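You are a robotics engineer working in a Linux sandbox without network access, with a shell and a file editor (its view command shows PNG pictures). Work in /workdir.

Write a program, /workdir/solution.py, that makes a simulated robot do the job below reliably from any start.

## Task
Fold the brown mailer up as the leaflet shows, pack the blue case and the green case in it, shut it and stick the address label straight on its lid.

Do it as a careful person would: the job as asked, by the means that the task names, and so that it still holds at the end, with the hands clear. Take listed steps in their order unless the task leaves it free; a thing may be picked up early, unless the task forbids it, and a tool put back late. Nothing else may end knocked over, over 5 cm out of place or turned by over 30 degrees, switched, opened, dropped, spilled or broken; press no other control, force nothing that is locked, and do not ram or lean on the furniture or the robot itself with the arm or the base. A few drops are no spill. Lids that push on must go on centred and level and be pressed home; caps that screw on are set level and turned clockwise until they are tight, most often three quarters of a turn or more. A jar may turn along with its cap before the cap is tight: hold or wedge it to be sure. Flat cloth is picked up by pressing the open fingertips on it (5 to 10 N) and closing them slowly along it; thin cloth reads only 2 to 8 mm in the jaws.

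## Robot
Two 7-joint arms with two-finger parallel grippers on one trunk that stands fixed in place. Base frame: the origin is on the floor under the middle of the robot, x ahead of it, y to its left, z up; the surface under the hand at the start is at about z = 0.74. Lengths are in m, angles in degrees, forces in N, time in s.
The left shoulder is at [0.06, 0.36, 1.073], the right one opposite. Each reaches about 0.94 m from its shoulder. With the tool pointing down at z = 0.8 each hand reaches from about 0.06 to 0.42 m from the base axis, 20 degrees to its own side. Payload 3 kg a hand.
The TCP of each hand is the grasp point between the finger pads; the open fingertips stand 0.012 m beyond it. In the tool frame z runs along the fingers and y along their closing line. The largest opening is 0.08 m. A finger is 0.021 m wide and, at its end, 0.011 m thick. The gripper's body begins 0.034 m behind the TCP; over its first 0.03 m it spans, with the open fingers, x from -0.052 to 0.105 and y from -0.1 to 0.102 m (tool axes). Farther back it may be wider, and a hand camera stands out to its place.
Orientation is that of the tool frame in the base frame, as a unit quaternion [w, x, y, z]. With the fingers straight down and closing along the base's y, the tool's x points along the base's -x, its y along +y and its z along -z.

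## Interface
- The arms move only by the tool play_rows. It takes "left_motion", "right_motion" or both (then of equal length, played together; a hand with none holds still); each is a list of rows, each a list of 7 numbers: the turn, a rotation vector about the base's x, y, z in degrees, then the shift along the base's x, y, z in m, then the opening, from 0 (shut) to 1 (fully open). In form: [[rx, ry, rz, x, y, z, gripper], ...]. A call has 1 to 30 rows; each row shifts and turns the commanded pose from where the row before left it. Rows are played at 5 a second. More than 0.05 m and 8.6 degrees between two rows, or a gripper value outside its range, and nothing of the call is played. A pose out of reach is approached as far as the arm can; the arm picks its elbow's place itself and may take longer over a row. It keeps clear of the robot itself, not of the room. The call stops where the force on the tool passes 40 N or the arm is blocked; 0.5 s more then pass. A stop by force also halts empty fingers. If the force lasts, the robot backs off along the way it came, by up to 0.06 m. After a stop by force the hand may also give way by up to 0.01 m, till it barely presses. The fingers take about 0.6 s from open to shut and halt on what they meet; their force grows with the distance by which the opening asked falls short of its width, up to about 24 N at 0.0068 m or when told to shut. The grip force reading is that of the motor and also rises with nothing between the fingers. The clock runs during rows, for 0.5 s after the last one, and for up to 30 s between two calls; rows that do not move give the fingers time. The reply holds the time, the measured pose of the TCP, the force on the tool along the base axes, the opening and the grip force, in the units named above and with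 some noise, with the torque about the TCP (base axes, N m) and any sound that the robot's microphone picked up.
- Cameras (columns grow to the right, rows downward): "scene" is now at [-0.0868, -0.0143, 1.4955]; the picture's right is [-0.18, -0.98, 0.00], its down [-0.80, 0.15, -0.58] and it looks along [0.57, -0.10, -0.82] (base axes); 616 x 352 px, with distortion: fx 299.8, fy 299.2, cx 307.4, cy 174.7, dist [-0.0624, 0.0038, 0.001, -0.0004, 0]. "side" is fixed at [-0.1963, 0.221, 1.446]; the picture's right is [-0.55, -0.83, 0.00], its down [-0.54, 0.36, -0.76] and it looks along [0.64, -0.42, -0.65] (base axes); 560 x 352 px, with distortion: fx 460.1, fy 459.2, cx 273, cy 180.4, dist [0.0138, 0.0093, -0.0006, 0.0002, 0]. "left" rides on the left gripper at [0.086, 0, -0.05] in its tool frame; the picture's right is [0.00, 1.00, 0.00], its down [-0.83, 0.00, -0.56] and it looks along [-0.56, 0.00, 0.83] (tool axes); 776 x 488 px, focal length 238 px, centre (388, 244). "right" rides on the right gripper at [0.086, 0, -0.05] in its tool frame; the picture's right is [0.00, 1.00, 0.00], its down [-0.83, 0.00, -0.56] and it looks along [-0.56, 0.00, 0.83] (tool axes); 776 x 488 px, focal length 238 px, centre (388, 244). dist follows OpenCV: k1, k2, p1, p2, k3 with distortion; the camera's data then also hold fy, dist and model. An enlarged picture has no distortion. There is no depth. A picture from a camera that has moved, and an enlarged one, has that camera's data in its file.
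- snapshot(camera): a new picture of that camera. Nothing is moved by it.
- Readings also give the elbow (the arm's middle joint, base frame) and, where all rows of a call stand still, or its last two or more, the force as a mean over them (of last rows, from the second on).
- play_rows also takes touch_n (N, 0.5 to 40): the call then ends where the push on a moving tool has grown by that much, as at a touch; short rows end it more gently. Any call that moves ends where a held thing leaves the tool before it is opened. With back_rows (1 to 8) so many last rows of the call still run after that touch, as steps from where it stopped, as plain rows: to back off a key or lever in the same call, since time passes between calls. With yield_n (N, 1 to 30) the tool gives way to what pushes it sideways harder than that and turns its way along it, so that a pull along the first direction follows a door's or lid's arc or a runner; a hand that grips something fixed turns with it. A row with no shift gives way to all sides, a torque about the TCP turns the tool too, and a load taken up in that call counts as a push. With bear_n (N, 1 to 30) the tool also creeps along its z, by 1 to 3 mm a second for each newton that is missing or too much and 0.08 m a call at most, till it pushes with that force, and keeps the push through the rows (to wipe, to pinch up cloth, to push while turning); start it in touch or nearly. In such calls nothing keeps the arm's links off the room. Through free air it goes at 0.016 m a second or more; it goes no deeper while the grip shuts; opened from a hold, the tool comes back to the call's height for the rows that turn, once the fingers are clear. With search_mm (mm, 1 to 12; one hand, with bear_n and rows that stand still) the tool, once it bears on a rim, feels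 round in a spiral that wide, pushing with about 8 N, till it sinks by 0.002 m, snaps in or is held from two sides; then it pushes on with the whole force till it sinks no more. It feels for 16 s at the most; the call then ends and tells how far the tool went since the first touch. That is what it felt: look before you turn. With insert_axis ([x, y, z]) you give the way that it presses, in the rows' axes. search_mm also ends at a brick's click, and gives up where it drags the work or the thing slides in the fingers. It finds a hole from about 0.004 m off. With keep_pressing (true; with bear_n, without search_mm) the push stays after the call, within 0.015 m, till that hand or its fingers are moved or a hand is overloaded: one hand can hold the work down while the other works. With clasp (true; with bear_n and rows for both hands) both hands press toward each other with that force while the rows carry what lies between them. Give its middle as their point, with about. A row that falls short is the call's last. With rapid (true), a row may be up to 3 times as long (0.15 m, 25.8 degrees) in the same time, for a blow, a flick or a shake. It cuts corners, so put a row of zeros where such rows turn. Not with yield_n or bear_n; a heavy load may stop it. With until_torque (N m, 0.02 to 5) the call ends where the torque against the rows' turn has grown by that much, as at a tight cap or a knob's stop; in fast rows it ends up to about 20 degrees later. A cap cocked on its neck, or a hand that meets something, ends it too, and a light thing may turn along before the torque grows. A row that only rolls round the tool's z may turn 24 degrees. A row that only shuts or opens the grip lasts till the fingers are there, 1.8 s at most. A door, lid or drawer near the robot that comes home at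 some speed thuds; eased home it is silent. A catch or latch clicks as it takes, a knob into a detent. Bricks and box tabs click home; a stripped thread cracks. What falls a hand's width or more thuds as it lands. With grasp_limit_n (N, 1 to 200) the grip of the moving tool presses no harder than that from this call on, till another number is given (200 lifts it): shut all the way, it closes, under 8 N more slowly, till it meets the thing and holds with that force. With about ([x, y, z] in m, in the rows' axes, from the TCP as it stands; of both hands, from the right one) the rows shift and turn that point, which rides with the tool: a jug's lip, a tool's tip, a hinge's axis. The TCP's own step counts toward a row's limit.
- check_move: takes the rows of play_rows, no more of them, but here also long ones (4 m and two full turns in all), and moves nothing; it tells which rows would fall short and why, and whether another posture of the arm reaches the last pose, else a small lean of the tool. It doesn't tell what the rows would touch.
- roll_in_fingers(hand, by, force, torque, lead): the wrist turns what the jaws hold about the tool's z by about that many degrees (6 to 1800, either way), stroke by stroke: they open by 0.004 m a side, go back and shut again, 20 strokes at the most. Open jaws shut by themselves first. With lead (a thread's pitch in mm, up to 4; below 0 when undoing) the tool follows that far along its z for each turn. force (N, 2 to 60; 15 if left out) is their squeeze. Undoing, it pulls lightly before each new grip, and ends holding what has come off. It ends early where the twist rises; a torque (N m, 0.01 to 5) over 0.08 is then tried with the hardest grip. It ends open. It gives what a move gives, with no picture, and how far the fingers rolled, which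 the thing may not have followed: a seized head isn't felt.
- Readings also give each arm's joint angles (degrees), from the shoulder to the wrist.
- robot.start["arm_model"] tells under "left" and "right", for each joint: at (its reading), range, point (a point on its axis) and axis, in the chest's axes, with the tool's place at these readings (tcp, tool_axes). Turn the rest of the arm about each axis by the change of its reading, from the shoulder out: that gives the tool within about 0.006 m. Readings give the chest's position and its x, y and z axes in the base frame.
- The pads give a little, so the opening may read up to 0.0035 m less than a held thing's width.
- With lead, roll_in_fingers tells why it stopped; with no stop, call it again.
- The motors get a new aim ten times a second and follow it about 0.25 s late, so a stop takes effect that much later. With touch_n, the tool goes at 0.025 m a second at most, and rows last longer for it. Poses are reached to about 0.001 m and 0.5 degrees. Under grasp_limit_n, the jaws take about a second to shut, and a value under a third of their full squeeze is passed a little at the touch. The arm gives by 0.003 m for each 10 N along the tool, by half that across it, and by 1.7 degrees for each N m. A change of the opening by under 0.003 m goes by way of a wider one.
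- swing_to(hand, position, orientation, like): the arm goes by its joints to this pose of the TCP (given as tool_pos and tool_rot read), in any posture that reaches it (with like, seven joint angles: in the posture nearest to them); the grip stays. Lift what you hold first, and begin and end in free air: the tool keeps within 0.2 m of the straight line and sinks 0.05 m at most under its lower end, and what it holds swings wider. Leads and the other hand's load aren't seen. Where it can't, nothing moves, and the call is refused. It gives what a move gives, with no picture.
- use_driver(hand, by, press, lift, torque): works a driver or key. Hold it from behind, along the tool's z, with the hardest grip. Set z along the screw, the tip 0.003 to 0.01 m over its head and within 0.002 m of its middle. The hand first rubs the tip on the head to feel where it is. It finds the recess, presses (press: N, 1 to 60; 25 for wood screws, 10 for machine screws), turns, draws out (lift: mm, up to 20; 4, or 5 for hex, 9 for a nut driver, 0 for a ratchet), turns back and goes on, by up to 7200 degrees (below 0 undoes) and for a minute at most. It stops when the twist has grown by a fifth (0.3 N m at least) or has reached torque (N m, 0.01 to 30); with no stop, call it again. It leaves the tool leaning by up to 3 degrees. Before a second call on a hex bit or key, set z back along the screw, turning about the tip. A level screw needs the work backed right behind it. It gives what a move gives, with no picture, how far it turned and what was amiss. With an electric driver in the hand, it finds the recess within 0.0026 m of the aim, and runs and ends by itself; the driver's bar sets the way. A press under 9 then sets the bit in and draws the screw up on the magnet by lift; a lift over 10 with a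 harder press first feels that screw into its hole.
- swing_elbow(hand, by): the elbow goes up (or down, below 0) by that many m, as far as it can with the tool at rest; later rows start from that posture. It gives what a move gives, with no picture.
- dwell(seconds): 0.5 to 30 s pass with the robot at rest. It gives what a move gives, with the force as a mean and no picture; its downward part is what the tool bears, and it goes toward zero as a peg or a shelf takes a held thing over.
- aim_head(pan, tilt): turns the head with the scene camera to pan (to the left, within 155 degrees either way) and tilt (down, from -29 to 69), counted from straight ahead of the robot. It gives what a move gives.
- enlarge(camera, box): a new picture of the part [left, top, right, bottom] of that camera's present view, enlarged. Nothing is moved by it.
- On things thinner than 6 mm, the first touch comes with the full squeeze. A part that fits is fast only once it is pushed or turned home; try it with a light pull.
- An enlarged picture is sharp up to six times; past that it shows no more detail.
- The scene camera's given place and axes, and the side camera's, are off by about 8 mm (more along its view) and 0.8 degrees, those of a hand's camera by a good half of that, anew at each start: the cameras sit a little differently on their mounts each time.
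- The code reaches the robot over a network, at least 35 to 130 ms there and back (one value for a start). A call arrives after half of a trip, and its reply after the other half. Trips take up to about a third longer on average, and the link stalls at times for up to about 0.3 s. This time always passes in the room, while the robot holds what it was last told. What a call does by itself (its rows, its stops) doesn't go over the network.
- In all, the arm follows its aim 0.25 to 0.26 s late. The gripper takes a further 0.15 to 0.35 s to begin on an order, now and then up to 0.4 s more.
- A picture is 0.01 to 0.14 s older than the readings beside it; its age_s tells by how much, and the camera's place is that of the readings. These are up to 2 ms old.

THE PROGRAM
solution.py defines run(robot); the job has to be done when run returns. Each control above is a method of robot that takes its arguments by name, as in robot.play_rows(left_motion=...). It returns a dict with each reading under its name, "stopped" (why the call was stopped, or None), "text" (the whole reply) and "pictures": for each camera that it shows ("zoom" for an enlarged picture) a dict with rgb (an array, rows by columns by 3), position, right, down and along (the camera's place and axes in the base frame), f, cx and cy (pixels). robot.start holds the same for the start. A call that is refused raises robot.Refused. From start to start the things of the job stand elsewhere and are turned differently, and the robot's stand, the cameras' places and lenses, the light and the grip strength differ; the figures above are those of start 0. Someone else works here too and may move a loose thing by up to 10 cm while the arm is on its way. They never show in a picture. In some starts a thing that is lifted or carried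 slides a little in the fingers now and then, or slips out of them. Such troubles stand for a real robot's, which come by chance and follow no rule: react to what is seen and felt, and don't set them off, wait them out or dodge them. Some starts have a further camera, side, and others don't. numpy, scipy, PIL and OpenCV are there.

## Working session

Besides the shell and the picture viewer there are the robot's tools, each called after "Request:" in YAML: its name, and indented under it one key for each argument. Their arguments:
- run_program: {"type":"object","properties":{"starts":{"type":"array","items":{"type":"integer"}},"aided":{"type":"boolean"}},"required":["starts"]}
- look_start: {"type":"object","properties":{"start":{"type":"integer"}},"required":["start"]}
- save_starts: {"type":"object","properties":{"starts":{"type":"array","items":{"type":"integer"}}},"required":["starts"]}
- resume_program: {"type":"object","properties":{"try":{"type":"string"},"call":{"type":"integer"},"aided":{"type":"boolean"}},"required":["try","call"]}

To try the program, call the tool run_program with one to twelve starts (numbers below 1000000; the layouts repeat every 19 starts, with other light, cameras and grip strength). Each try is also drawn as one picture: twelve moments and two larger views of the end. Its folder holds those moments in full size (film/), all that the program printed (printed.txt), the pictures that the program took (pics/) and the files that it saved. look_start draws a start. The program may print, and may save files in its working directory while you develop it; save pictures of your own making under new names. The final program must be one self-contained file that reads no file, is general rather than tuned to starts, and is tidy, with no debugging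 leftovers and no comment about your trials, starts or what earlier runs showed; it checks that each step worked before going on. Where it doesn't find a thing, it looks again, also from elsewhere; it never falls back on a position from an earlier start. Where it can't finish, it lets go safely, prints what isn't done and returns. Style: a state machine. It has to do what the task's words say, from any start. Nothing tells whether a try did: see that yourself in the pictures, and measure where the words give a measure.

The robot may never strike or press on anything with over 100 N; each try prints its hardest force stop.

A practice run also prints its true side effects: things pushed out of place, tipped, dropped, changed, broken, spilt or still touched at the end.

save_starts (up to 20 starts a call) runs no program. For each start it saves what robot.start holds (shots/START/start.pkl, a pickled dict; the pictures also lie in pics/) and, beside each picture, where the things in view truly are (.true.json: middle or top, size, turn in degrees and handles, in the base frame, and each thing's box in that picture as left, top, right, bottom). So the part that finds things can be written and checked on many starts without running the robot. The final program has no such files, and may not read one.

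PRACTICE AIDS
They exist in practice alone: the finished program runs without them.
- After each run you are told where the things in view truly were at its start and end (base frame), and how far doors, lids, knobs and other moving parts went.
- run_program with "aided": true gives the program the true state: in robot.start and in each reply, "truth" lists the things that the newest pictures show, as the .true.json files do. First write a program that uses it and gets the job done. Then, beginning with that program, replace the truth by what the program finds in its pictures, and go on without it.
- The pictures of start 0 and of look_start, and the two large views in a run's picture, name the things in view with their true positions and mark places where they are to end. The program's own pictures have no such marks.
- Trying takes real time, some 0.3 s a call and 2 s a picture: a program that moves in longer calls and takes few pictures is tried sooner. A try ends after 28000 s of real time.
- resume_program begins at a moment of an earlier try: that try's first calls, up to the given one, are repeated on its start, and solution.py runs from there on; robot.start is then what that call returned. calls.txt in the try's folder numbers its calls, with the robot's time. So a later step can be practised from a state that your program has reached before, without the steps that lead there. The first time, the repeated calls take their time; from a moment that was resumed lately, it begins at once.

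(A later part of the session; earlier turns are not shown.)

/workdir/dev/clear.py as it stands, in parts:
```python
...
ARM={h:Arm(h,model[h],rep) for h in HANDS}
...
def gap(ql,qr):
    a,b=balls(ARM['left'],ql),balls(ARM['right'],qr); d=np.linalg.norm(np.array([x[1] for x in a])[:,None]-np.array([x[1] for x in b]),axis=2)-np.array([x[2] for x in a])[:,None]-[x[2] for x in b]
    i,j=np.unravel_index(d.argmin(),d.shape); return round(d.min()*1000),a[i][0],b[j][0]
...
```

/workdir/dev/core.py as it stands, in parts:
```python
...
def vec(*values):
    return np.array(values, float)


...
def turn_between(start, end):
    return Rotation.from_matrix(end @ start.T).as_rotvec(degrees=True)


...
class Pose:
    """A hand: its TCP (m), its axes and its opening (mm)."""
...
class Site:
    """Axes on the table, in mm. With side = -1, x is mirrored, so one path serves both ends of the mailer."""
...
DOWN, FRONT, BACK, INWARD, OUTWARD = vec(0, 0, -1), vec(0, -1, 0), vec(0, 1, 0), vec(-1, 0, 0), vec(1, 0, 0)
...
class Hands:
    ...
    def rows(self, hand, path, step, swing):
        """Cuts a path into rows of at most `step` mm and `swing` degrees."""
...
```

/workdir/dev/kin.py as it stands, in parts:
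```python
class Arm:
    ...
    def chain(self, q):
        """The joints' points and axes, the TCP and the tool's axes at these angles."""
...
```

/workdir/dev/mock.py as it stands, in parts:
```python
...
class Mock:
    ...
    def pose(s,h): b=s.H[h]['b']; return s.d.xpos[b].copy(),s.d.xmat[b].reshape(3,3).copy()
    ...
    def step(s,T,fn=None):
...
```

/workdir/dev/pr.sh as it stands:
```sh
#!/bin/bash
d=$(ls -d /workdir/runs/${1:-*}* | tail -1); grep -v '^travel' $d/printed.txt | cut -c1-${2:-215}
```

```bash
cd /workdir/dev; ./pr.sh 045 190
```

```text
sq[29.] -0.1 t=18 r p[ 25.2 -69.   13. ] e[-0.8 -1.1  3.7] F[-0.8 -2.6 12.4] T[ 8.5 -1.  -4. ] w70.1 
rocked   t=20 r p[ 24.8 -65.1  16.2] e[0. 0. 0.] F[ 0.1 -0.5  0.7] T[-0.2  1.   4. ] w80.0 
set      t=25  | fw=1 @[-1.  4.  2.] -0 0
RETRY the front wall slipped off the finger
RETRY the right hand was stopped: stopped in row 2 (right hand): the force on the tool passed its limit at 40 N (the readings are from after the stop); the commanded pose is now the measured
RETRY the right hand was stopped: stopped in row 2 (right hand): the force on the tool passed its limit at 40 N (the readings are from after the stop); the commanded pose is now the measured
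sq[51. 21.] -1.0 t=87 r p[ 24.4 -67.8  13.6] e[-1.6  0.   4.2] F[ 2.4 -3.5 13.9] T[43.2 -7.7  0. ] w69.6 
rocked   t=91 r p[ 23.7 -47.   29.7] e[-2.3  3.1  2.4] F[-1.4  1.4  8.1] T[18.9 10.9  2. ] w45.4 
set      t=96  | fw=8 @[-1.  3.  1.] 0 0
RETRY the front wall slipped off the finger
sq[31.] -1.3 t=117 r p[ 24.5 -68.3  12.7] e[-1.5 -0.5  3.8] F[ 3.  -3.8 12.7] T[18.9 -1.4  2. ] w65.0 
rocked   t=120 r p[ 23.9 -60.2  22.7] e[0. 0. 0.] F[-1.8 -0.6  4.6] T[ 16.8 -13.3   2. ] w67.6 
set      t=126  | fw=10 @[-2. 14.  1.] 0 0
RETRY the front wall slipped off the finger
sq[55. 24.] -2.8 t=147 r p[ 24.9 -68.2  14.4] e[-1.1 -0.4  4.6] F[ 2.3 -5.3 15.2] T[43.4 -0.7 -5. ] w70.2 
rocked   t=152 r p[ 24.4 -50.8  33.1] e[-1.6 -0.4  5.4] F[ 0.7 -4.4 18.1] T[42.9  1.3 22. ] w61.3 
set      t=157  | fw=22 @[-2. 11.  2.] 2 0
sq[57. 26.] -2.2 t=178 r p[ 25.2 -67.8  14.3] e[-0.8  0.   4.8] F[ 1.5 -4.7 16. ] T[41.1 -5.4 -7. ] w59.8 
rocked   t=182 r p[ 23.4 -51.3  30.2] e[-2.6 -0.1  5.3] F[-1.2 -5.2 17.6] T[33.9 -0.8 -5. ] w50.7 
set      t=188  | fw=28 @[-2. 17.  2.] 2 0
taken    t=199 r p[ 25.9 -71.   52.1] e[-0.1 -0.4  0.5] F[0.8 0.5 1.6] T[15.7  2.8 -3. ] w2.4 
upright  t=202 r p[ 25.3 -47.1  59.8] e[-0.7 -1.5  0.3] F[0.7 0.2 0.5] T[15.6  3.8 -2. ] w2.4  | fw=83 bw=5 @[-1. -0.  7.] 0 6
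loose    t=208 r p[  42.5 -206.8   89.7] e[-0.7 -1.   0.2] F[ 0.1  0.2 -0.5] T[-2.1  0.6  0. ] w49.6  | fw=45 @[   3. -112.    2.] 11 0
sq[-9.] -0.9 t=227 r p[  9.3 212.   14.3] e[-0.7  2.6  4. ] F[ 1.   3.4 13.4] T[-36.   -1.3   6. ] w58.8 
rocked   t=232 r p[  8.1 192.7  25.6] e[-1.9  0.   2.5] F[-0.1 -2.   8.4] T[-25.    0.5  -2. ] w32.0 
set      t=237  | tuck=10 @[-1.  2.  2.] -0 0
RETRY the tuck flap slipped off the finger
sq[10.] 0.1 t=257 r p[  9.5 211.1  14.1] e[-0.5  1.8  4.1] F[ 1.   2.4 13.8] T[-37.1  -5.1   2. ] w58.8 
rocked   t=262 r p[  8.8 194.   30.9] e[-1.2  1.4  4.7] F[ 1.9  4.2 15.8] T[-27.7  12.7   1. ] w52.0 
set      t=267  | tuck=22 @[ -1. -14.   2.] 1 0
hold     t=282 l p[-144.1   -0.5   18.2] e[-0.1 -0.5  6.9] F[-1.3 -3.1 23. ] T[-15.7   9.6   6. ] w64.0 
90       t=291 r p[ 28.3 -59.2  60.4] e[ 0.2 -1.1  1.1] F[ 3.1 -2.6  0.8] T[0.1 3.  2. ] w0.0 
over     t=293 r p[ 26.4 -19.9  40.1] e[-1.7  2.4  4.4] F[-2.5 -1.4 10.5] T[ 9.9 -7.2  3. ] w0.0 
15N      t=295 r p[ 27.3 -18.3  38.9] e[-0.8  3.9  3.9] F[-0.7  1.  12.9] T[ 9.9 -8.2 -1. ] w0.0 
26N      t=297 r p[ 27.7 -19.   33.1] e[-0.4  3.2  6.5] F[ 0.5 -0.8 21.8] T[ 17.7 -17.3   0. ] w0.0  | fw=145 lfe=-18 rfe=-18 @[-1.  5.  1.] 2 0
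FRONT    t=299 r p[ 27.6 -73.5  74.9] e[-0.5 -0.9 -2.9] F[-0.4  0.   0.6] T[ 0.  1. -2.] w0.0 
RETRY the right hand was stopped: stopped (left hand): the force on the tool passed its limit at 40 N (the readings are from after the stop); the commanded pose is now the measured one
pad      t=312 r p[ 12.4 210.3  16.5] e[ 0.3  0.3 -0.8] F[-0.2  0.9  0.5] T[-1.   0.1 -5. ] w60.4 
60       t=314 r p[ 14.3 189.4  41.2] e[2.2 3.8 1.9] F[3.2 4.2 2.5] T[-1.1 -0.9 -9. ] w61.1 
pinch    t=318 r p[ 11.  189.7  42.3] e[-1.  -1.5  0.2] F[-1.9 -1.1  3.6] T[-20.4  -6.9  -9. ] w2.2  | tuck=89 liw=1 lfe=-5 fw=81 @[ 2. -2.  2.] -1 0
90       t=322 r p[ 11.1  43.  189.5] e[-1.  -1.   2.3] F[-3.   0.8  0.4] T[ 11.3  44.5 -30. ] w2.2 
over     t=326 r p[ 12.2 -97.2  96.4] e[ 0.1 -0.1  1.5] F[1.  1.6 5. ] T[ 19.5  10.  -19. ] w2.2 
BACK     t=332 r p[ 12.2  59.2 229.1] e[ 0.1 -0.5 -1.3] F[-0.6  0.4 -0.1] T[-3.  -0.8  0. ] w40.0  | tuck=-12 lbe=-1 lfe=-5 lid=11 bw=72 fw=64 @[4. 1. 2.] 1 0
swept    t=342 r p[ 77.8 -55.2  37.1] e[ 2.2  1.9 -0.5] F[6.6 0.  1.6] T[  9.2   2.4 -31. ] w45.9 
squeezed t=345 r p[ 76.6 -48.9  38.3] e[ 1.  -0.3  0.7] F[0.9 0.1 1.8] T[ 3.8 -3.3 -2. ] w8.9 
EAR      t=348 r p[158.4 -39.6  69.3] e[ 0.4 -0.   1.2] F[ 0.   0.1 -0.7] T[ 1.  -0.1 -1. ] w51.7  | lfe=-5 lbe=-1 rfe=9 rwt=1 fw=81 @[-16.  29.   2.] 7 0
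swept    t=358 r p[80.1 57.7 37. ] e[ 4.5  0.6 -0.6] F[ 9.1  0.1 -0.1] T[-5.2 40.8 11. ] w46.1 
squeezed t=361 r p[79.4 48.8 37.2] e[ 3.8  0.2 -0.4] F[ 7.4 -0.9 -1. ] T[-2.  25.9  7. ] w9.2 
EAR      t=364 r p[159.4  40.6  67.1] e[ 1.5  1.  -1. ] F[-0.4 -0.2  0. ] T[ 3.3 -3.7 -3. ] w52.3  | lwt=1 lfe=-7 rlw=10 lbe=-1 rbe=87 rwt=1 llw=-1 @[ 1. -7.  1.] -4 0
hold     t=379 r p[143.5   0.5  17.3] e[-0.5  0.5  7.1] F[-1.3 -6.2 23.7] T[-10.7  -4.7  -2. ] w64.2 
swept    t=392 l p[-76.5 -57.   38.3] e[-0.9  0.1  0.7] F[-1.4 -0.   0.3] T[ 2.8 -1.4  1. ] w45.9 
squeezed t=394 l p[-77.1 -47.5  40.1] e[-1.5  1.1  2.5] F[-2.5  0.5  0.3] T[4.1 0.5 5. ] w8.7 
EAR      t=397 l p[-157.2  -39.    68.2] e[0.8 0.6 0.1] F[-0.3 -0.6  0. ] T[-1.5 -3.8  1. ] w52.3  | riw=1 rfe=6 rbe=87 liw=1 lwt=1 lfe=86 rlw=10 lbe=-1 @[5. 3. 2.] -0 0
swept    t=404 l p[-79.8  58.3  39.3] e[-4.2  1.2  1.7] F[-9.4 -0.3  4.4] T[ -5.7 -38.6 -10. ] w46.5 
squeezed t=406 l p[-79.   49.1  39.5] e[-3.4  0.5  1.9] F[-6.3  0.3  4.2] T[ -7.1 -33.4  -6. ] w9.3 
EAR      t=409 l p[-156.4   39.4   70.3] e[ 1.6 -0.2  2.2] F[-0.3 -0.3 -0.1] T[-1.1 -0.9 -2. ] w52.2  | riw=1 rfe=6 rbe=87 llw=2 liw=1 lbe=90 lfe=86 @[0. 1. 2.] 0 0
TROUBLE the left hand was stopped: stopped in row 5 (left hand): the force on the tool passed its limit at 40 N (the readings are from after the stop); the commanded pose is now the measured
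trouble  t=422 l p[-223.4  -24.5   11.9] e[0. 0. 0.] F[ 0.4 -0.2  0.3] T[ 1.1  0.9 -2. ] w14.0 
trouble  t=422 r p[144.4   0.8  18.6] e[0. 0. 0.] F[ 0.6 -1.3  2.9] T[-10.    0.2   6. ] w64.2  | riw=1 liw=1 rfe=6 rbe=87 rlw=10 lfe=86 fw=79 @[-1. -1.  1.] 0 0
```

```bash
cd /workdir/runs/045_start8; grep travel printed.txt | cut -c1-200 | awk '{print $2,$3,$0}' | sed 's/travel.*w\([0-9]\)/w\1/' | head -20; ls film; sed -n '14,48p;196,204p;262,268p' calls.txt | tr '\n' ';'
```

```text
t=2 r w80.0 q[  7  15  21 146 -21  20 -30] elbow[ 21. -31. 136.] 
t=28 r w80.0 q[  4  16  23 145 -22  20 -30] elbow[ 22. -32. 136.] 
t=50 r w79.9 q[  4  16  23 144 -22  21 -29] elbow[ 22. -32. 135.] 
t=70 r w79.9 q[  3  16  24 144 -23  20 -29] elbow[ 22. -32. 136.] 
t=101 r w80.0 q[  4  17  23 143 -23  21 -29] elbow[ 22. -32. 135.] 
t=130 r w80.0 q[  4  18  21 141 -21  22 -32] elbow[ 23. -32. 135.] 
t=160 r w79.7 q[  2  19  23 140 -24  22 -33] elbow[ 23. -32. 135.] 
t=193 r w45.8 q[  2  19  21 140 -89  19  27] elbow[ 23. -32. 135.] 
t=212 r w73.6 q[  2  43  22  96 -20  47 -58] elbow[ 33. -32. 125.] 
t=242 r w73.5 q[  3  43  22  96 -19  47 -58] elbow[ 33. -32. 125.] 
t=274 l w64.2 q[   8   15   32  140   64   16 -111] elbow[ 21.  29. 136.] 
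t=287 r w0.0 q[ 22   0  20 164  37  12 -85] elbow[ 12. -30. 139.] 
t=309 r w60.4 q[ -1  40  24 101  -8  39 -69] elbow[ 32. -33. 127.] 
t=336 r w45.9 q[-36   1  24 160  65  68  20] elbow[ 14. -38. 139.] 
t=352 r w45.7 q[-25  37  25 108  50  67  44] elbow[ 30. -43. 128.] 
t=372 r w64.2 q[ -20   11   29  142   45   36 -128] elbow[ 20. -37. 137.] 
t=386 l w45.9 q[  2   2  32 159 120  49  19] elbow[ 14.  31. 139.] 
t=418 l w0.0 q[ -48   43   74  142  -65   46 -187] elbow[ 28.  48. 129.] 
00_0s.png
01_26s.png
02_47s.png
03_79s.png
04_111s.png
05_135s.png
06_188s.png
07_221s.png
08_299s.png
09_365s.png
10_398s.png
11_422s.png
14 21.2 s play_rows;15 22.5 s play_rows;16 25.1 s play_rows;17 25.2 s snapshot;18 26.1 s play_rows;19 26.4 s snapshot;20 26.5 s snapshot;21 27.8 s swing_to;22 28.8 s play_rows;23 30.6 s play_rows;24 32.5 s play_rows;25 34.8 s play_rows;26 36.3 s play_rows;27 37.8 s play_rows;28 39.0 s play_rows;29 44.6 s play_rows;30 45.6 s play_rows;31 47.0 s play_rows;32 47.1 s snapshot;33 47.2 s snapshot;34 48.9 s play_rows;35 49.9 s swing_to;36 50.9 s play_rows;37 52.8 s play_rows;38 54.6 s play_rows;39 56.3 s play_rows;40 57.4 s play_rows;41 58.8 s play_rows;42 64.4 s play_rows;43 65.5 s play_rows;44 67.0 s play_rows;45 67.1 s snapshot;46 67.3 s snapshot;47 68.9 s play_rows;48 70.0 s swing_to;196 308.6 s swing_to;197 309.9 s play_rows;198 311.8 s play_rows;199 314.5 s play_rows;200 316.9 s play_rows;201 317.9 s play_rows;202 318.1 s snapshot;203 322.4 s play_rows;204 326.2 s play_rows;262 409.5 s snapshot;263 411.7 s play_rows;264 417.6 s swing_to;265 418.8 s play_rows;266 420.6 s play_rows;267 422.1 s play_rows;268 422.2 s enlarge;
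```

View /workdir/runs/045_start8/film.png

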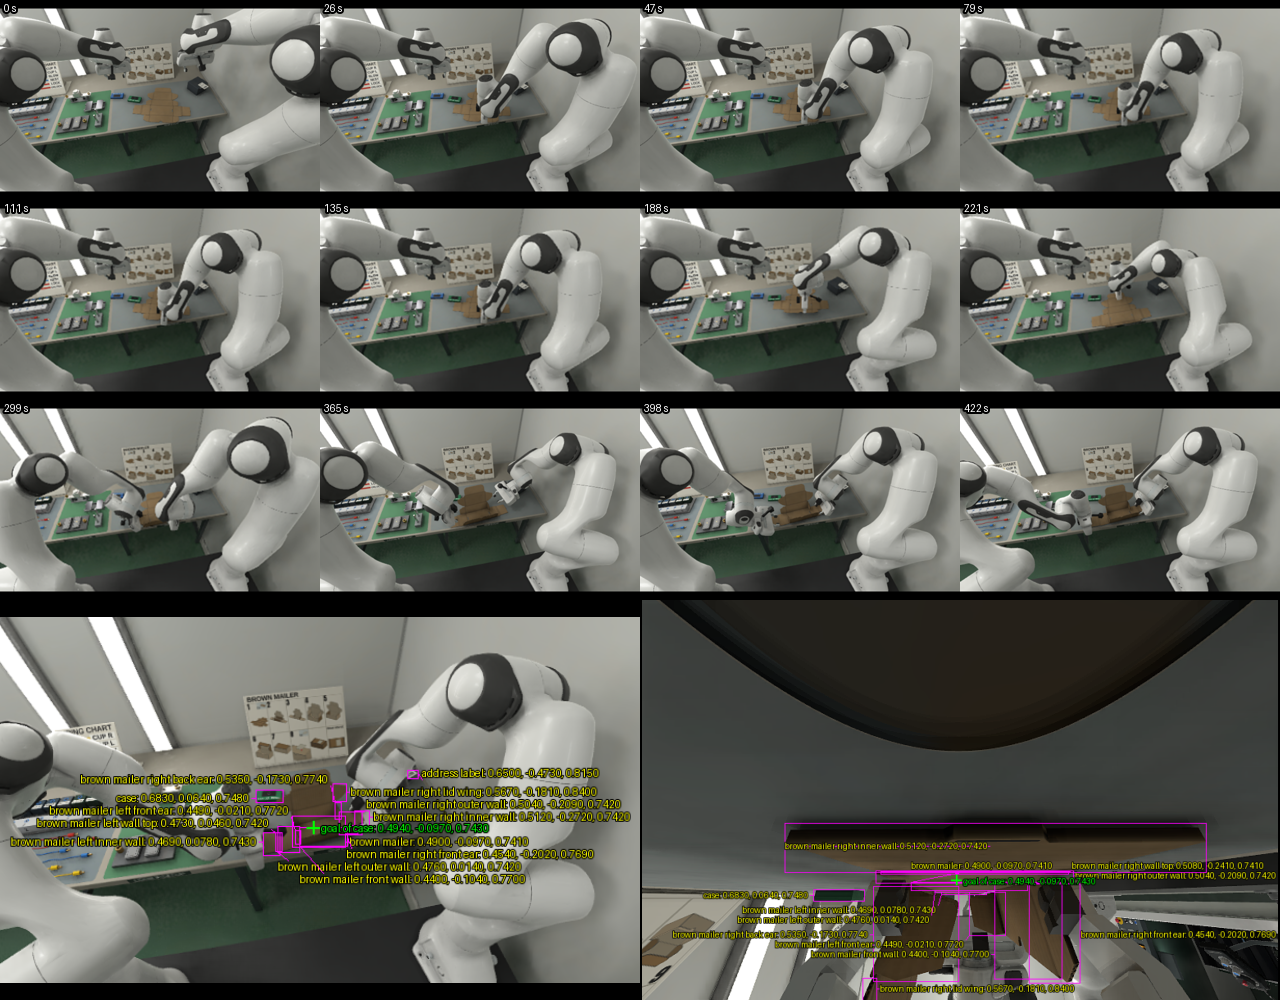

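```bash
cd /workdir/dev; for r in 040 041 042; do echo == $r; ./pr.sh $r 175 | grep -v "^hold\|^90\|^over\|^under\|^taken\|^upri\|^loose" | head -19; done; ./pr.sh 033 160 | head -14
```

```text
== 040
9 15 0 0 a0 gap2.5 z0.8 w73.8 H-2.6 c1.0|a0 gap-0.5 z0.8 w61.2 H1.3 c-0.6|a14 gap0.7 z14.6 w60.1 H0.1 c-1.3| 
9 15 0 4 a1 gap3.3 z0.2 w73.0 H-1.7 c0.6|a0 gap-0.1 z1.0 w62.7 H-0.2 c-0.1|a1 gap0.0 z0.9 w62.5 H4.8 c-0.9|a15 gap0.6 z14.1 w61.9 H2.6 c-1.3| 
9 15 0.8 0 a0 gap4.2 z0.3 w73.3 H-2.1 c0.9|a1 gap0.6 z1.5 w69.0 H-0.7 c-0.9|a1 gap-18.1 z12.6 w50.5 H-4.1 c-1.3| 
11 17 0.8 3 a1 gap4.7 z0.5 w73.8 H-3.2 c1.0|a0 gap0.9 z0.6 w69.2 H-2.4 c-0.8|a1 gap0.8 z1.0 w69.1 H5.4 c-0.9|a16 gap-2.3 z15.3 w68.3 H2.3 c-1.3| 
9 15 0 0 a2 gap5.0 z0.9 w73.8 H-3.0 c1.1|a2 gap1.4 z-0.1 w60.4 H2.8 c-0.4|a15 gap0.5 z13.2 w59.6 H2.0 c-1.3| 
9 15 0 4 a2 gap4.5 z-0.0 w73.6 H-0.4 c1.1|a2 gap0.6 z0.2 w55.5 H2.7 c-0.6|a3 gap0.3 z0.2 w55.3 H5.8 c-0.8|a16 gap0.4 z11.7 w54.9 H1.2 c-1.4| 
9 15 0.8 0 a2 gap4.3 z-1.1 w73.7 H-4.1 c0.9|a2 gap0.8 z1.1 w69.4 H-0.1 c-1.0|a18 gap-0.0 z15.7 w67.4 H-1.0 c-1.4| 
11 17 0.8 3 a4 gap3.8 z-0.4 w72.8 H-2.7 c0.8|a4 gap-0.1 z-0.3 w68.2 H-1.3 c-0.8|a5 gap-0.1 z-0.3 w68.2 H4.3 c-0.9|a21 gap1.4 z15.0 w67.2 H1.8 c-1.2| 
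9 15 0 0 a5 gap4.4 z1.9 w73.7 H-3.6 c0.4|a5 gap0.1 z0.8 w62.1 H0.6 c-0.2|a19 gap-0.5 z12.7 w61.0 H1.9 c-1.3| 
9 15 0 4 a6 gap3.7 z1.0 w73.5 H-2.9 c0.8|a7 gap0.8 z0.5 w64.3 H-0.5 c-0.2|a7 gap-1.1 z0.8 w63.6 H4.6 c-0.8|a22 gap0.4 z13.9 w62.6 H2.3 c-1.2| 
9 15 0.8 0 a6 gap3.1 z1.4 w73.2 H-2.6 c0.7|a7 gap-0.1 z1.3 w67.4 H1.5 c-0.9|a22 gap0.4 z15.6 w65.0 H-1.4 c-1.3| 
11 17 0.8 3 a8 gap4.8 z0.6 w73.9 H-2.5 c1.2|a8 gap1.4 z0.4 w68.9 H-2.1 c-0.7|a8 gap1.3 z0.7 w68.8 H5.5 c-0.9|a24 gap-0.5 z14.7 w67.3 H1.4 c-1.2| 
(11, 17, 0.8, 3) STOP stopped in row 2 (right hand): the force on the tool passed its limit at
9 15 0 0 a8 gap4.2 z0.8 w73.3 H-3.1 c1.2|a7 gap-0.0 z0.2 w64.4 H-0.5 c-0.5|a22 gap0.5 z13.2 w62.2 H0.6 c-1.3| 
9 15 0 4 a8 gap5.8 z-0.7 w73.9 H-1.2 c1.0|a8 gap0.6 z0.1 w63.4 H0.4 c-0.4|a9 gap0.2 z0.7 w63.3 H5.3 c-0.9|a24 gap-0.3 z13.3 w61.3 H2.6 c-1.4| 
9 15 0.8 0 a9 gap3.7 z0.9 w73.9 H-2.4 c1.2|a9 gap1.0 z1.2 w69.8 H-1.8 c-0.9|a25 gap0.1 z14.2 w67.1 H-2.3 c-1.4| 
11 17 0.8 3 a9 gap4.6 z-0.0 w73.0 H-3.9 c1.1|a9 gap0.3 z0.0 w68.2 H-2.5 c-0.7|a10 gap0.1 z0.3 w68.1 H5.8 c-1.0|a26 gap0.4 z14.7 w66.3 H1.9 c-1.2| 
== 041
sq[73. 24.] t=23 r p[ 24.8 -64.5  14.3] e[-1.2 -0.2  5. ] F[ 1.3 -5.2 16.5] T[50.7 -9.1 -6. ] w65.6 
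rocked   t=27 r p[ 25.8 -50.4  30.1] e[-0.2  5.2  1.9] F[-0.4  3.7 14.6] T[46.8  2.4  3. ] w50.6 
set      t=32  | fw=9 @[-1.  1.  1.] -0 0
RETRY the front wall slipped off the finger
RETRY the right hand was stopped: stopped in row 3 (right hand): the force on the tool passed its limit at 40 N (the readings are from after the stop); the commanded pose is n
RETRY the right hand was stopped: stopped in row 3 (right hand): the force on the tool passed its limit at 40 N (the readings are from after the stop); the commanded pose is n
RETRY the right hand was stopped: stopped in row 5 (right hand): the force on the tool passed its limit at 40 N (the readings are from after the stop); the commanded pose is n
TROUBLE the right hand was stopped: stopped in row 5 (right hand): the force on the tool passed its limit at 40 N (the readings are from after the stop); the commanded pose is
trouble  t=102 l p[-279.5   29.8  264.3] e[0. 0. 0.] F[ 0.1 -0.6 -0.4] T[-3.9 -1.  -4. ] w79.9 
trouble  t=102 r p[ 24.9 -67.1  14.7] e[0. 0. 0.] F[-0.5 -0.8  0.7] T[-1.2  0.7 -1. ] w69.4  | fw=9 @[-1.  4.  2.] -0 0
== 042
sq[89. 17.] -2.1 t=21 r p[ 25.8 -67.5  13.5] e[-0.2  0.4  4.9] F[ 2.1 -4.6 16.2] T[43.6 -9.8 -4. ] w71.0 
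rocked   t=26 r p[ 25.2 -54.5  33.2] e[-0.8  4.   4.2] F[ 1.6  1.1 21.2] T[73.3  3.8 22. ] w66.1 
RETRY the right hand was stopped: stopped in row 1 (right hand): the force on the tool passed its limit at 40 N (the readings are from after the stop); the commanded pose is n
Traceback (most recent call last):
  File "solution.py", line 585, in run
    try: main(D.H,D.F,D.S)
         ~~~~^^^^^^^^^^^^^
  File "solution.py", line 603, in main
    crease(H,F,FRONT_WALL)
    ~~~~~~^^^^^^^^^^^^^^^^
  File "solution.py", line 601, in crease
    if D.T['brown mailer '+flap.name]['now']>=least: return
       ~~~^^^^^^^^^^^^^^^^^^^^^^^^^^^
KeyError: 'brown mailer front wall'
LIFT S 9 N 15 c [72. 23.  6.] w 67.2 F 15  -> w 61.5 F 20 right lid wing 39.3 set 15.1 moved [ 1.5 -1.7] t 26.2
LIFT S 6 N 10 c [44. 18. -2.] w 54.0 F 8  -> w 14.8 F 6 right back ear 0.4 set 0.4 moved [6.1 0.5] t 49.6
LIFT S 6 N 10 c [ 64.  29. -23.] w 39.4 F 8  -> w 24.3 F 9 right front ear 5.3 set 5.3 moved [-9.7  1.7] t 73.3
LIFT S 9 N 15 c [36. 14.  9.] w 67.4 F 12  -> w 64.5 F 22 right inner wall 18.8 set 2.9 moved [-1.  -0.2] t 97.0
LIFT S 9 N 15 c [72. 24. -4.] w 60.8 F 14  -> w 54.8 F 21 left front ear 43.7 set 17.2 moved [2.7 1.7] t 121.2
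LIFT S 6 N 10 c [ 51.  12. -23.] w 46.0 F 8  -> w 0.0 F 3 left inner wall 0.5 set 0.5 moved [-7.5  1.3] t 144.8
LIFT S 9 N 15 c [ 51.  16. -13.] w 57.4 F 13  -> w 55.0 F 19 tuck flap 33.0 set 11.0 moved [-1.2 -7.5] t 169.5
LIFT S 9 N 15 c [41. 23.  2.] w 63.5 F 14  -> w 60.6 F 24 front wall 31.2 set 10.3 moved [0.2 3.2] t 194.0
```

```bash
cd /workdir/dev; sed -n '186,198p' ../runs/045_start8/calls.txt | tr '\n' ';'; cat > c1.py <<'E'
exec(open('/workdir/dev/clear.py').read())
S=Site(vec(.463,-.128,.74),-91.)
import json,glob
for f in sorted(glob.glob('/workdir/runs/045_start8/pics/19*.json')): print(f,open(f).read()[:300].replace('\n',''))
def near(arm,q,pose):
    def res(x):
        P,A,t,R=arm.chain(x); return np.r_[(t-pose.p)*300,np.radians(turn_between(pose.R,R))*60,(x-q)*.1]
    return least_squares(res,q).x
ql=np.radians([8,15,32,140,64,16,-111]); P,A,t,R=ARM['left'].chain(ql); print(t)
ql=near(ARM['left'],ql,Pose(t-[0,0,.105],R,0)); print(np.degrees(ql))
a,b=np.radians([22,0,20,164,37,12,-85]),np.radians([-1,40,24,101,-8,39,-69])
for q in np.linspace(a,b,9): print(gap(ql,q),round(ARM['right'].gap(q,ARM['left'],ql)),ARM['right'].chain(q)[2])
E
python c1.py
```

```text
186 298.6 s play_rows;187 298.8 s snapshot;188 298.9 s snapshot;189 300.6 s play_rows;190 302.6 s swing_to;191 303.8 s play_rows;192 304.6 s play_rows;193 304.8 s snapshot;194 305.0 s snapshot;195 307.0 s play_rows;196 308.6 s swing_to;197 309.9 s play_rows;198 311.8 s play_rows;/workdir/runs/045_start8/pics/193_right.json {"position": [0.6741, -0.1974, 0.852], "right": [-0.8657, -0.0234, -0.5], "down": [-0.3032, 0.8193, 0.4866], "along": [0.3982, 0.5729, -0.7164], "f": 237.6, "cx": 388.0, "cy": 244.0, "age_s": 0.038}
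/workdir/runs/045_start8/pics/195_left.json {"position": [0.5477, 0.1434, 1.0551], "right": [-0.0008, 1.0, -0.0001], "down": [0.8272, 0.0007, 0.5619], "along": [0.5619, 0.0004, -0.8272], "f": 237.6, "cx": 388.0, "cy": 244.0, "age_s": 0.036}
/workdir/runs/045_start8/pics/196_scene.json {"position": [-0.0785, -0.0158, 1.5068], "right": [-0.1816, -0.9834, 0.0], "down": [-0.7177, 0.1325, -0.6836], "along": [0.6723, -0.1241, -0.7298], "f": 262.5, "cx": 307.4, "cy": 174.7, "fy": 262.0, "dist": [-0.0624, 0.0038, 0.001, -0.0004, 0], "model": "radial", "age_s": 0.028}
[0.455 0.034 0.864]
[   5.095   36.422   35.856  130.662   81.287    3.797 -136.831]
(127, 'w', 'l7') 122 [ 0.346 -0.137  0.839]
(87, 'w', 'blk') 85 [ 0.381 -0.106  0.842]
(55, 'bulge', 'l7') 55 [ 0.419 -0.081  0.846]
(37, 'bulge', 'l7') 37 [ 0.46  -0.064  0.848]
(27, 'bulge', 'bulge') 27 [ 0.503 -0.054  0.85 ]
(19, 'bulge', 'bulge') 20 [ 0.547 -0.053  0.85 ]
(31, 'bulge', 'bulge') 31 [ 0.593 -0.061  0.849]
(57, 'bulge', 'bulge') 57 [ 0.638 -0.078  0.847]
(93, 'bulge', 'bulge') 93 [ 0.683 -0.104  0.844]
```

View /workdir/runs/045_start8/film/08_299s.png

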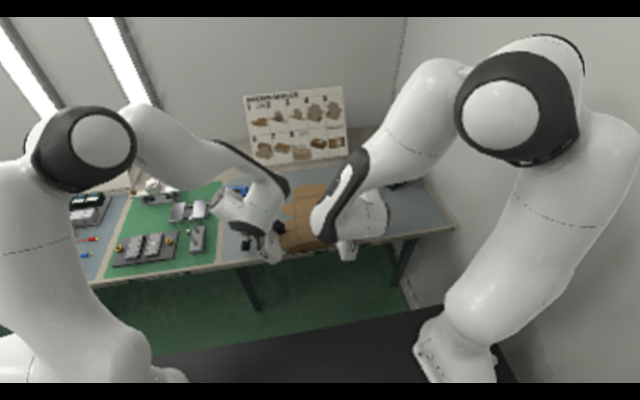

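```bash
cd /workdir/dev
cat > lay.py <<'E'
import json,glob,numpy as np
EDGE=[.25,.40,.33,.33,.20,.28,.50,.36,.39,.24,.40,.42,.41,.46,.27,.29,.40,.42,.39]
def things(k):
    T={}
    for f in glob.glob('/workdir/shots/%d/pics/*.true.json'%k):
        for t in json.load(open(f))['things']:
            c=t.get('centre') or t.get('middle') or t.get('top'); T[(t['name'],round(c[0],2),round(c[1],2))]=dict(t,c=c)
    return list(T.values())
if __name__=='__main__':
  for k in np.argsort(EDGE):
    T=things(k); g=lambda n:[t for t in T if t['name']==n]
    f=g('label feeder'); m=g('brown mailer'); s='%2d edge %.2f'%(k,EDGE[k])
    for n in('label feeder','address label','brown mailer','case'): s+=' %s '%n[:5]+' '.join('(%.2f %.2f %4.0f)'%(*t['c'][:2],t['yaw']) for t in g(n))
    s+=' pin '+' '.join('(%.2f %.2f)'%tuple(t['c'][:2]) for t in g('guide pin'))
    print(s)
E
python lay.py
```

```text
 4 edge 0.20 label (0.56 -0.34  -90) addre (0.51 -0.34  -90) brown (0.34 -0.05 -113) case (0.50 0.10   81) (0.42 0.22  -35) pin 
 9 edge 0.24 label (0.59 -0.46 -118) addre (0.55 -0.44 -118) brown (0.45 -0.29   23) case (0.35 0.04 -102) (0.54 0.04  -21) pin 
 0 edge 0.25 label (0.51 -0.48  -77) addre (0.46 -0.49  -77) brown (0.47 -0.28    6) case (0.36 0.01 -111) (0.53 0.17 -144) pin 
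14 edge 0.27 label (0.60 -0.46  -80) addre (0.55 -0.47  -80) brown (0.48 -0.23  -41) case (0.38 0.09  -46) (0.49 0.08 -124) pin 
 5 edge 0.28 label (0.46 -0.46  -68) addre (0.42 -0.48  -68) brown (0.40 -0.18  -92) case (0.60 0.19 -107) (0.58 0.04   56) pin 
15 edge 0.29 label (0.65 -0.52  -79) addre (0.60 -0.53  -79) brown (0.49 -0.32   85) case (0.45 0.13   87) (0.40 -0.04  136) pin 
 3 edge 0.33 label (0.54 -0.41  -54) addre (0.50 -0.44  -54) brown (0.59 -0.09   84) case (0.48 0.20   64) (0.62 0.23 -119) pin (0.44 0.36)
 2 edge 0.33 label (0.62 -0.43 -104) addre (0.57 -0.42 -104) brown (0.56 -0.10 -161) case (0.50 0.27   46) (0.46 0.14  155) pin (0.49 0.36) (0.44 0.36)
 7 edge 0.36 label (0.48 -0.46  -69) addre (0.43 -0.48  -69) brown (0.72 -0.09  100) case (0.45 0.06  -42) (0.57 0.12   94) pin (0.49 0.32) (0.44 0.32)
 8 edge 0.39 label  addre (0.65 -0.47  -63) brown (0.53 -0.12 -104) case (0.73 0.20   80) (0.67 0.06 -111) pin (0.54 0.32) (0.49 0.32)
18 edge 0.39 label (0.67 -0.41  -58) addre (0.63 -0.44  -58) brown (0.51 -0.10  -84) case (0.50 0.15    5) (0.66 0.14   80) pin (0.54 0.36) (0.49 0.36)
10 edge 0.40 label  addre (0.64 -0.36 -119) brown (0.54 -0.10 -105) case (0.68 0.10   70) (0.77 0.23  -29) pin (0.54 0.36) (0.49 0.36)
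16 edge 0.40 label (0.54 -0.38  -59) addre (0.50 -0.40  -59) brown (0.61 -0.15  -59) case (0.62 0.16 -140) (0.51 0.28   19) pin (0.54 0.36)
 1 edge 0.40 label (0.72 -0.41 -103) addre (0.68 -0.40 -103) brown (0.57 -0.16   41) case (0.46 0.17   89) (0.72 0.19   48) pin (0.49 0.36) (0.54 0.36)
12 edge 0.41 label (0.67 -0.41  -60) addre (0.62 -0.43  -60) brown (0.63 -0.16  -30) case (0.70 0.24  -43) (0.52 0.07 -137) pin (0.54 0.36) (0.49 0.36)
11 edge 0.42 label (0.61 -0.43  -69) addre (0.56 -0.44  -69) brown (0.57 -0.16  -42) case (0.52 0.21  -62) (0.68 0.15  144) pin (0.49 0.36) (0.54 0.36)
17 edge 0.42 label (0.56 -0.41  -84) addre (0.52 -0.42  -84) brown (0.59 -0.06   46) case (0.54 0.21   46) (0.71 0.16 -170) pin (0.54 0.36) (0.49 0.36)
13 edge 0.46 label (0.71 -0.47  -90) addre (0.66 -0.47  -90) brown (0.67 -0.09  155) case (0.52 0.18  105) (0.77 0.16  -65) pin (0.59 0.32) (0.54 0.32)
 6 edge 0.50 label  addre (0.80 -0.39 -119) brown (0.63 -0.06 -117) case (0.73 0.28  156) (0.78 0.13  -16) pin (0.59 0.36) (0.64 0.36)
```

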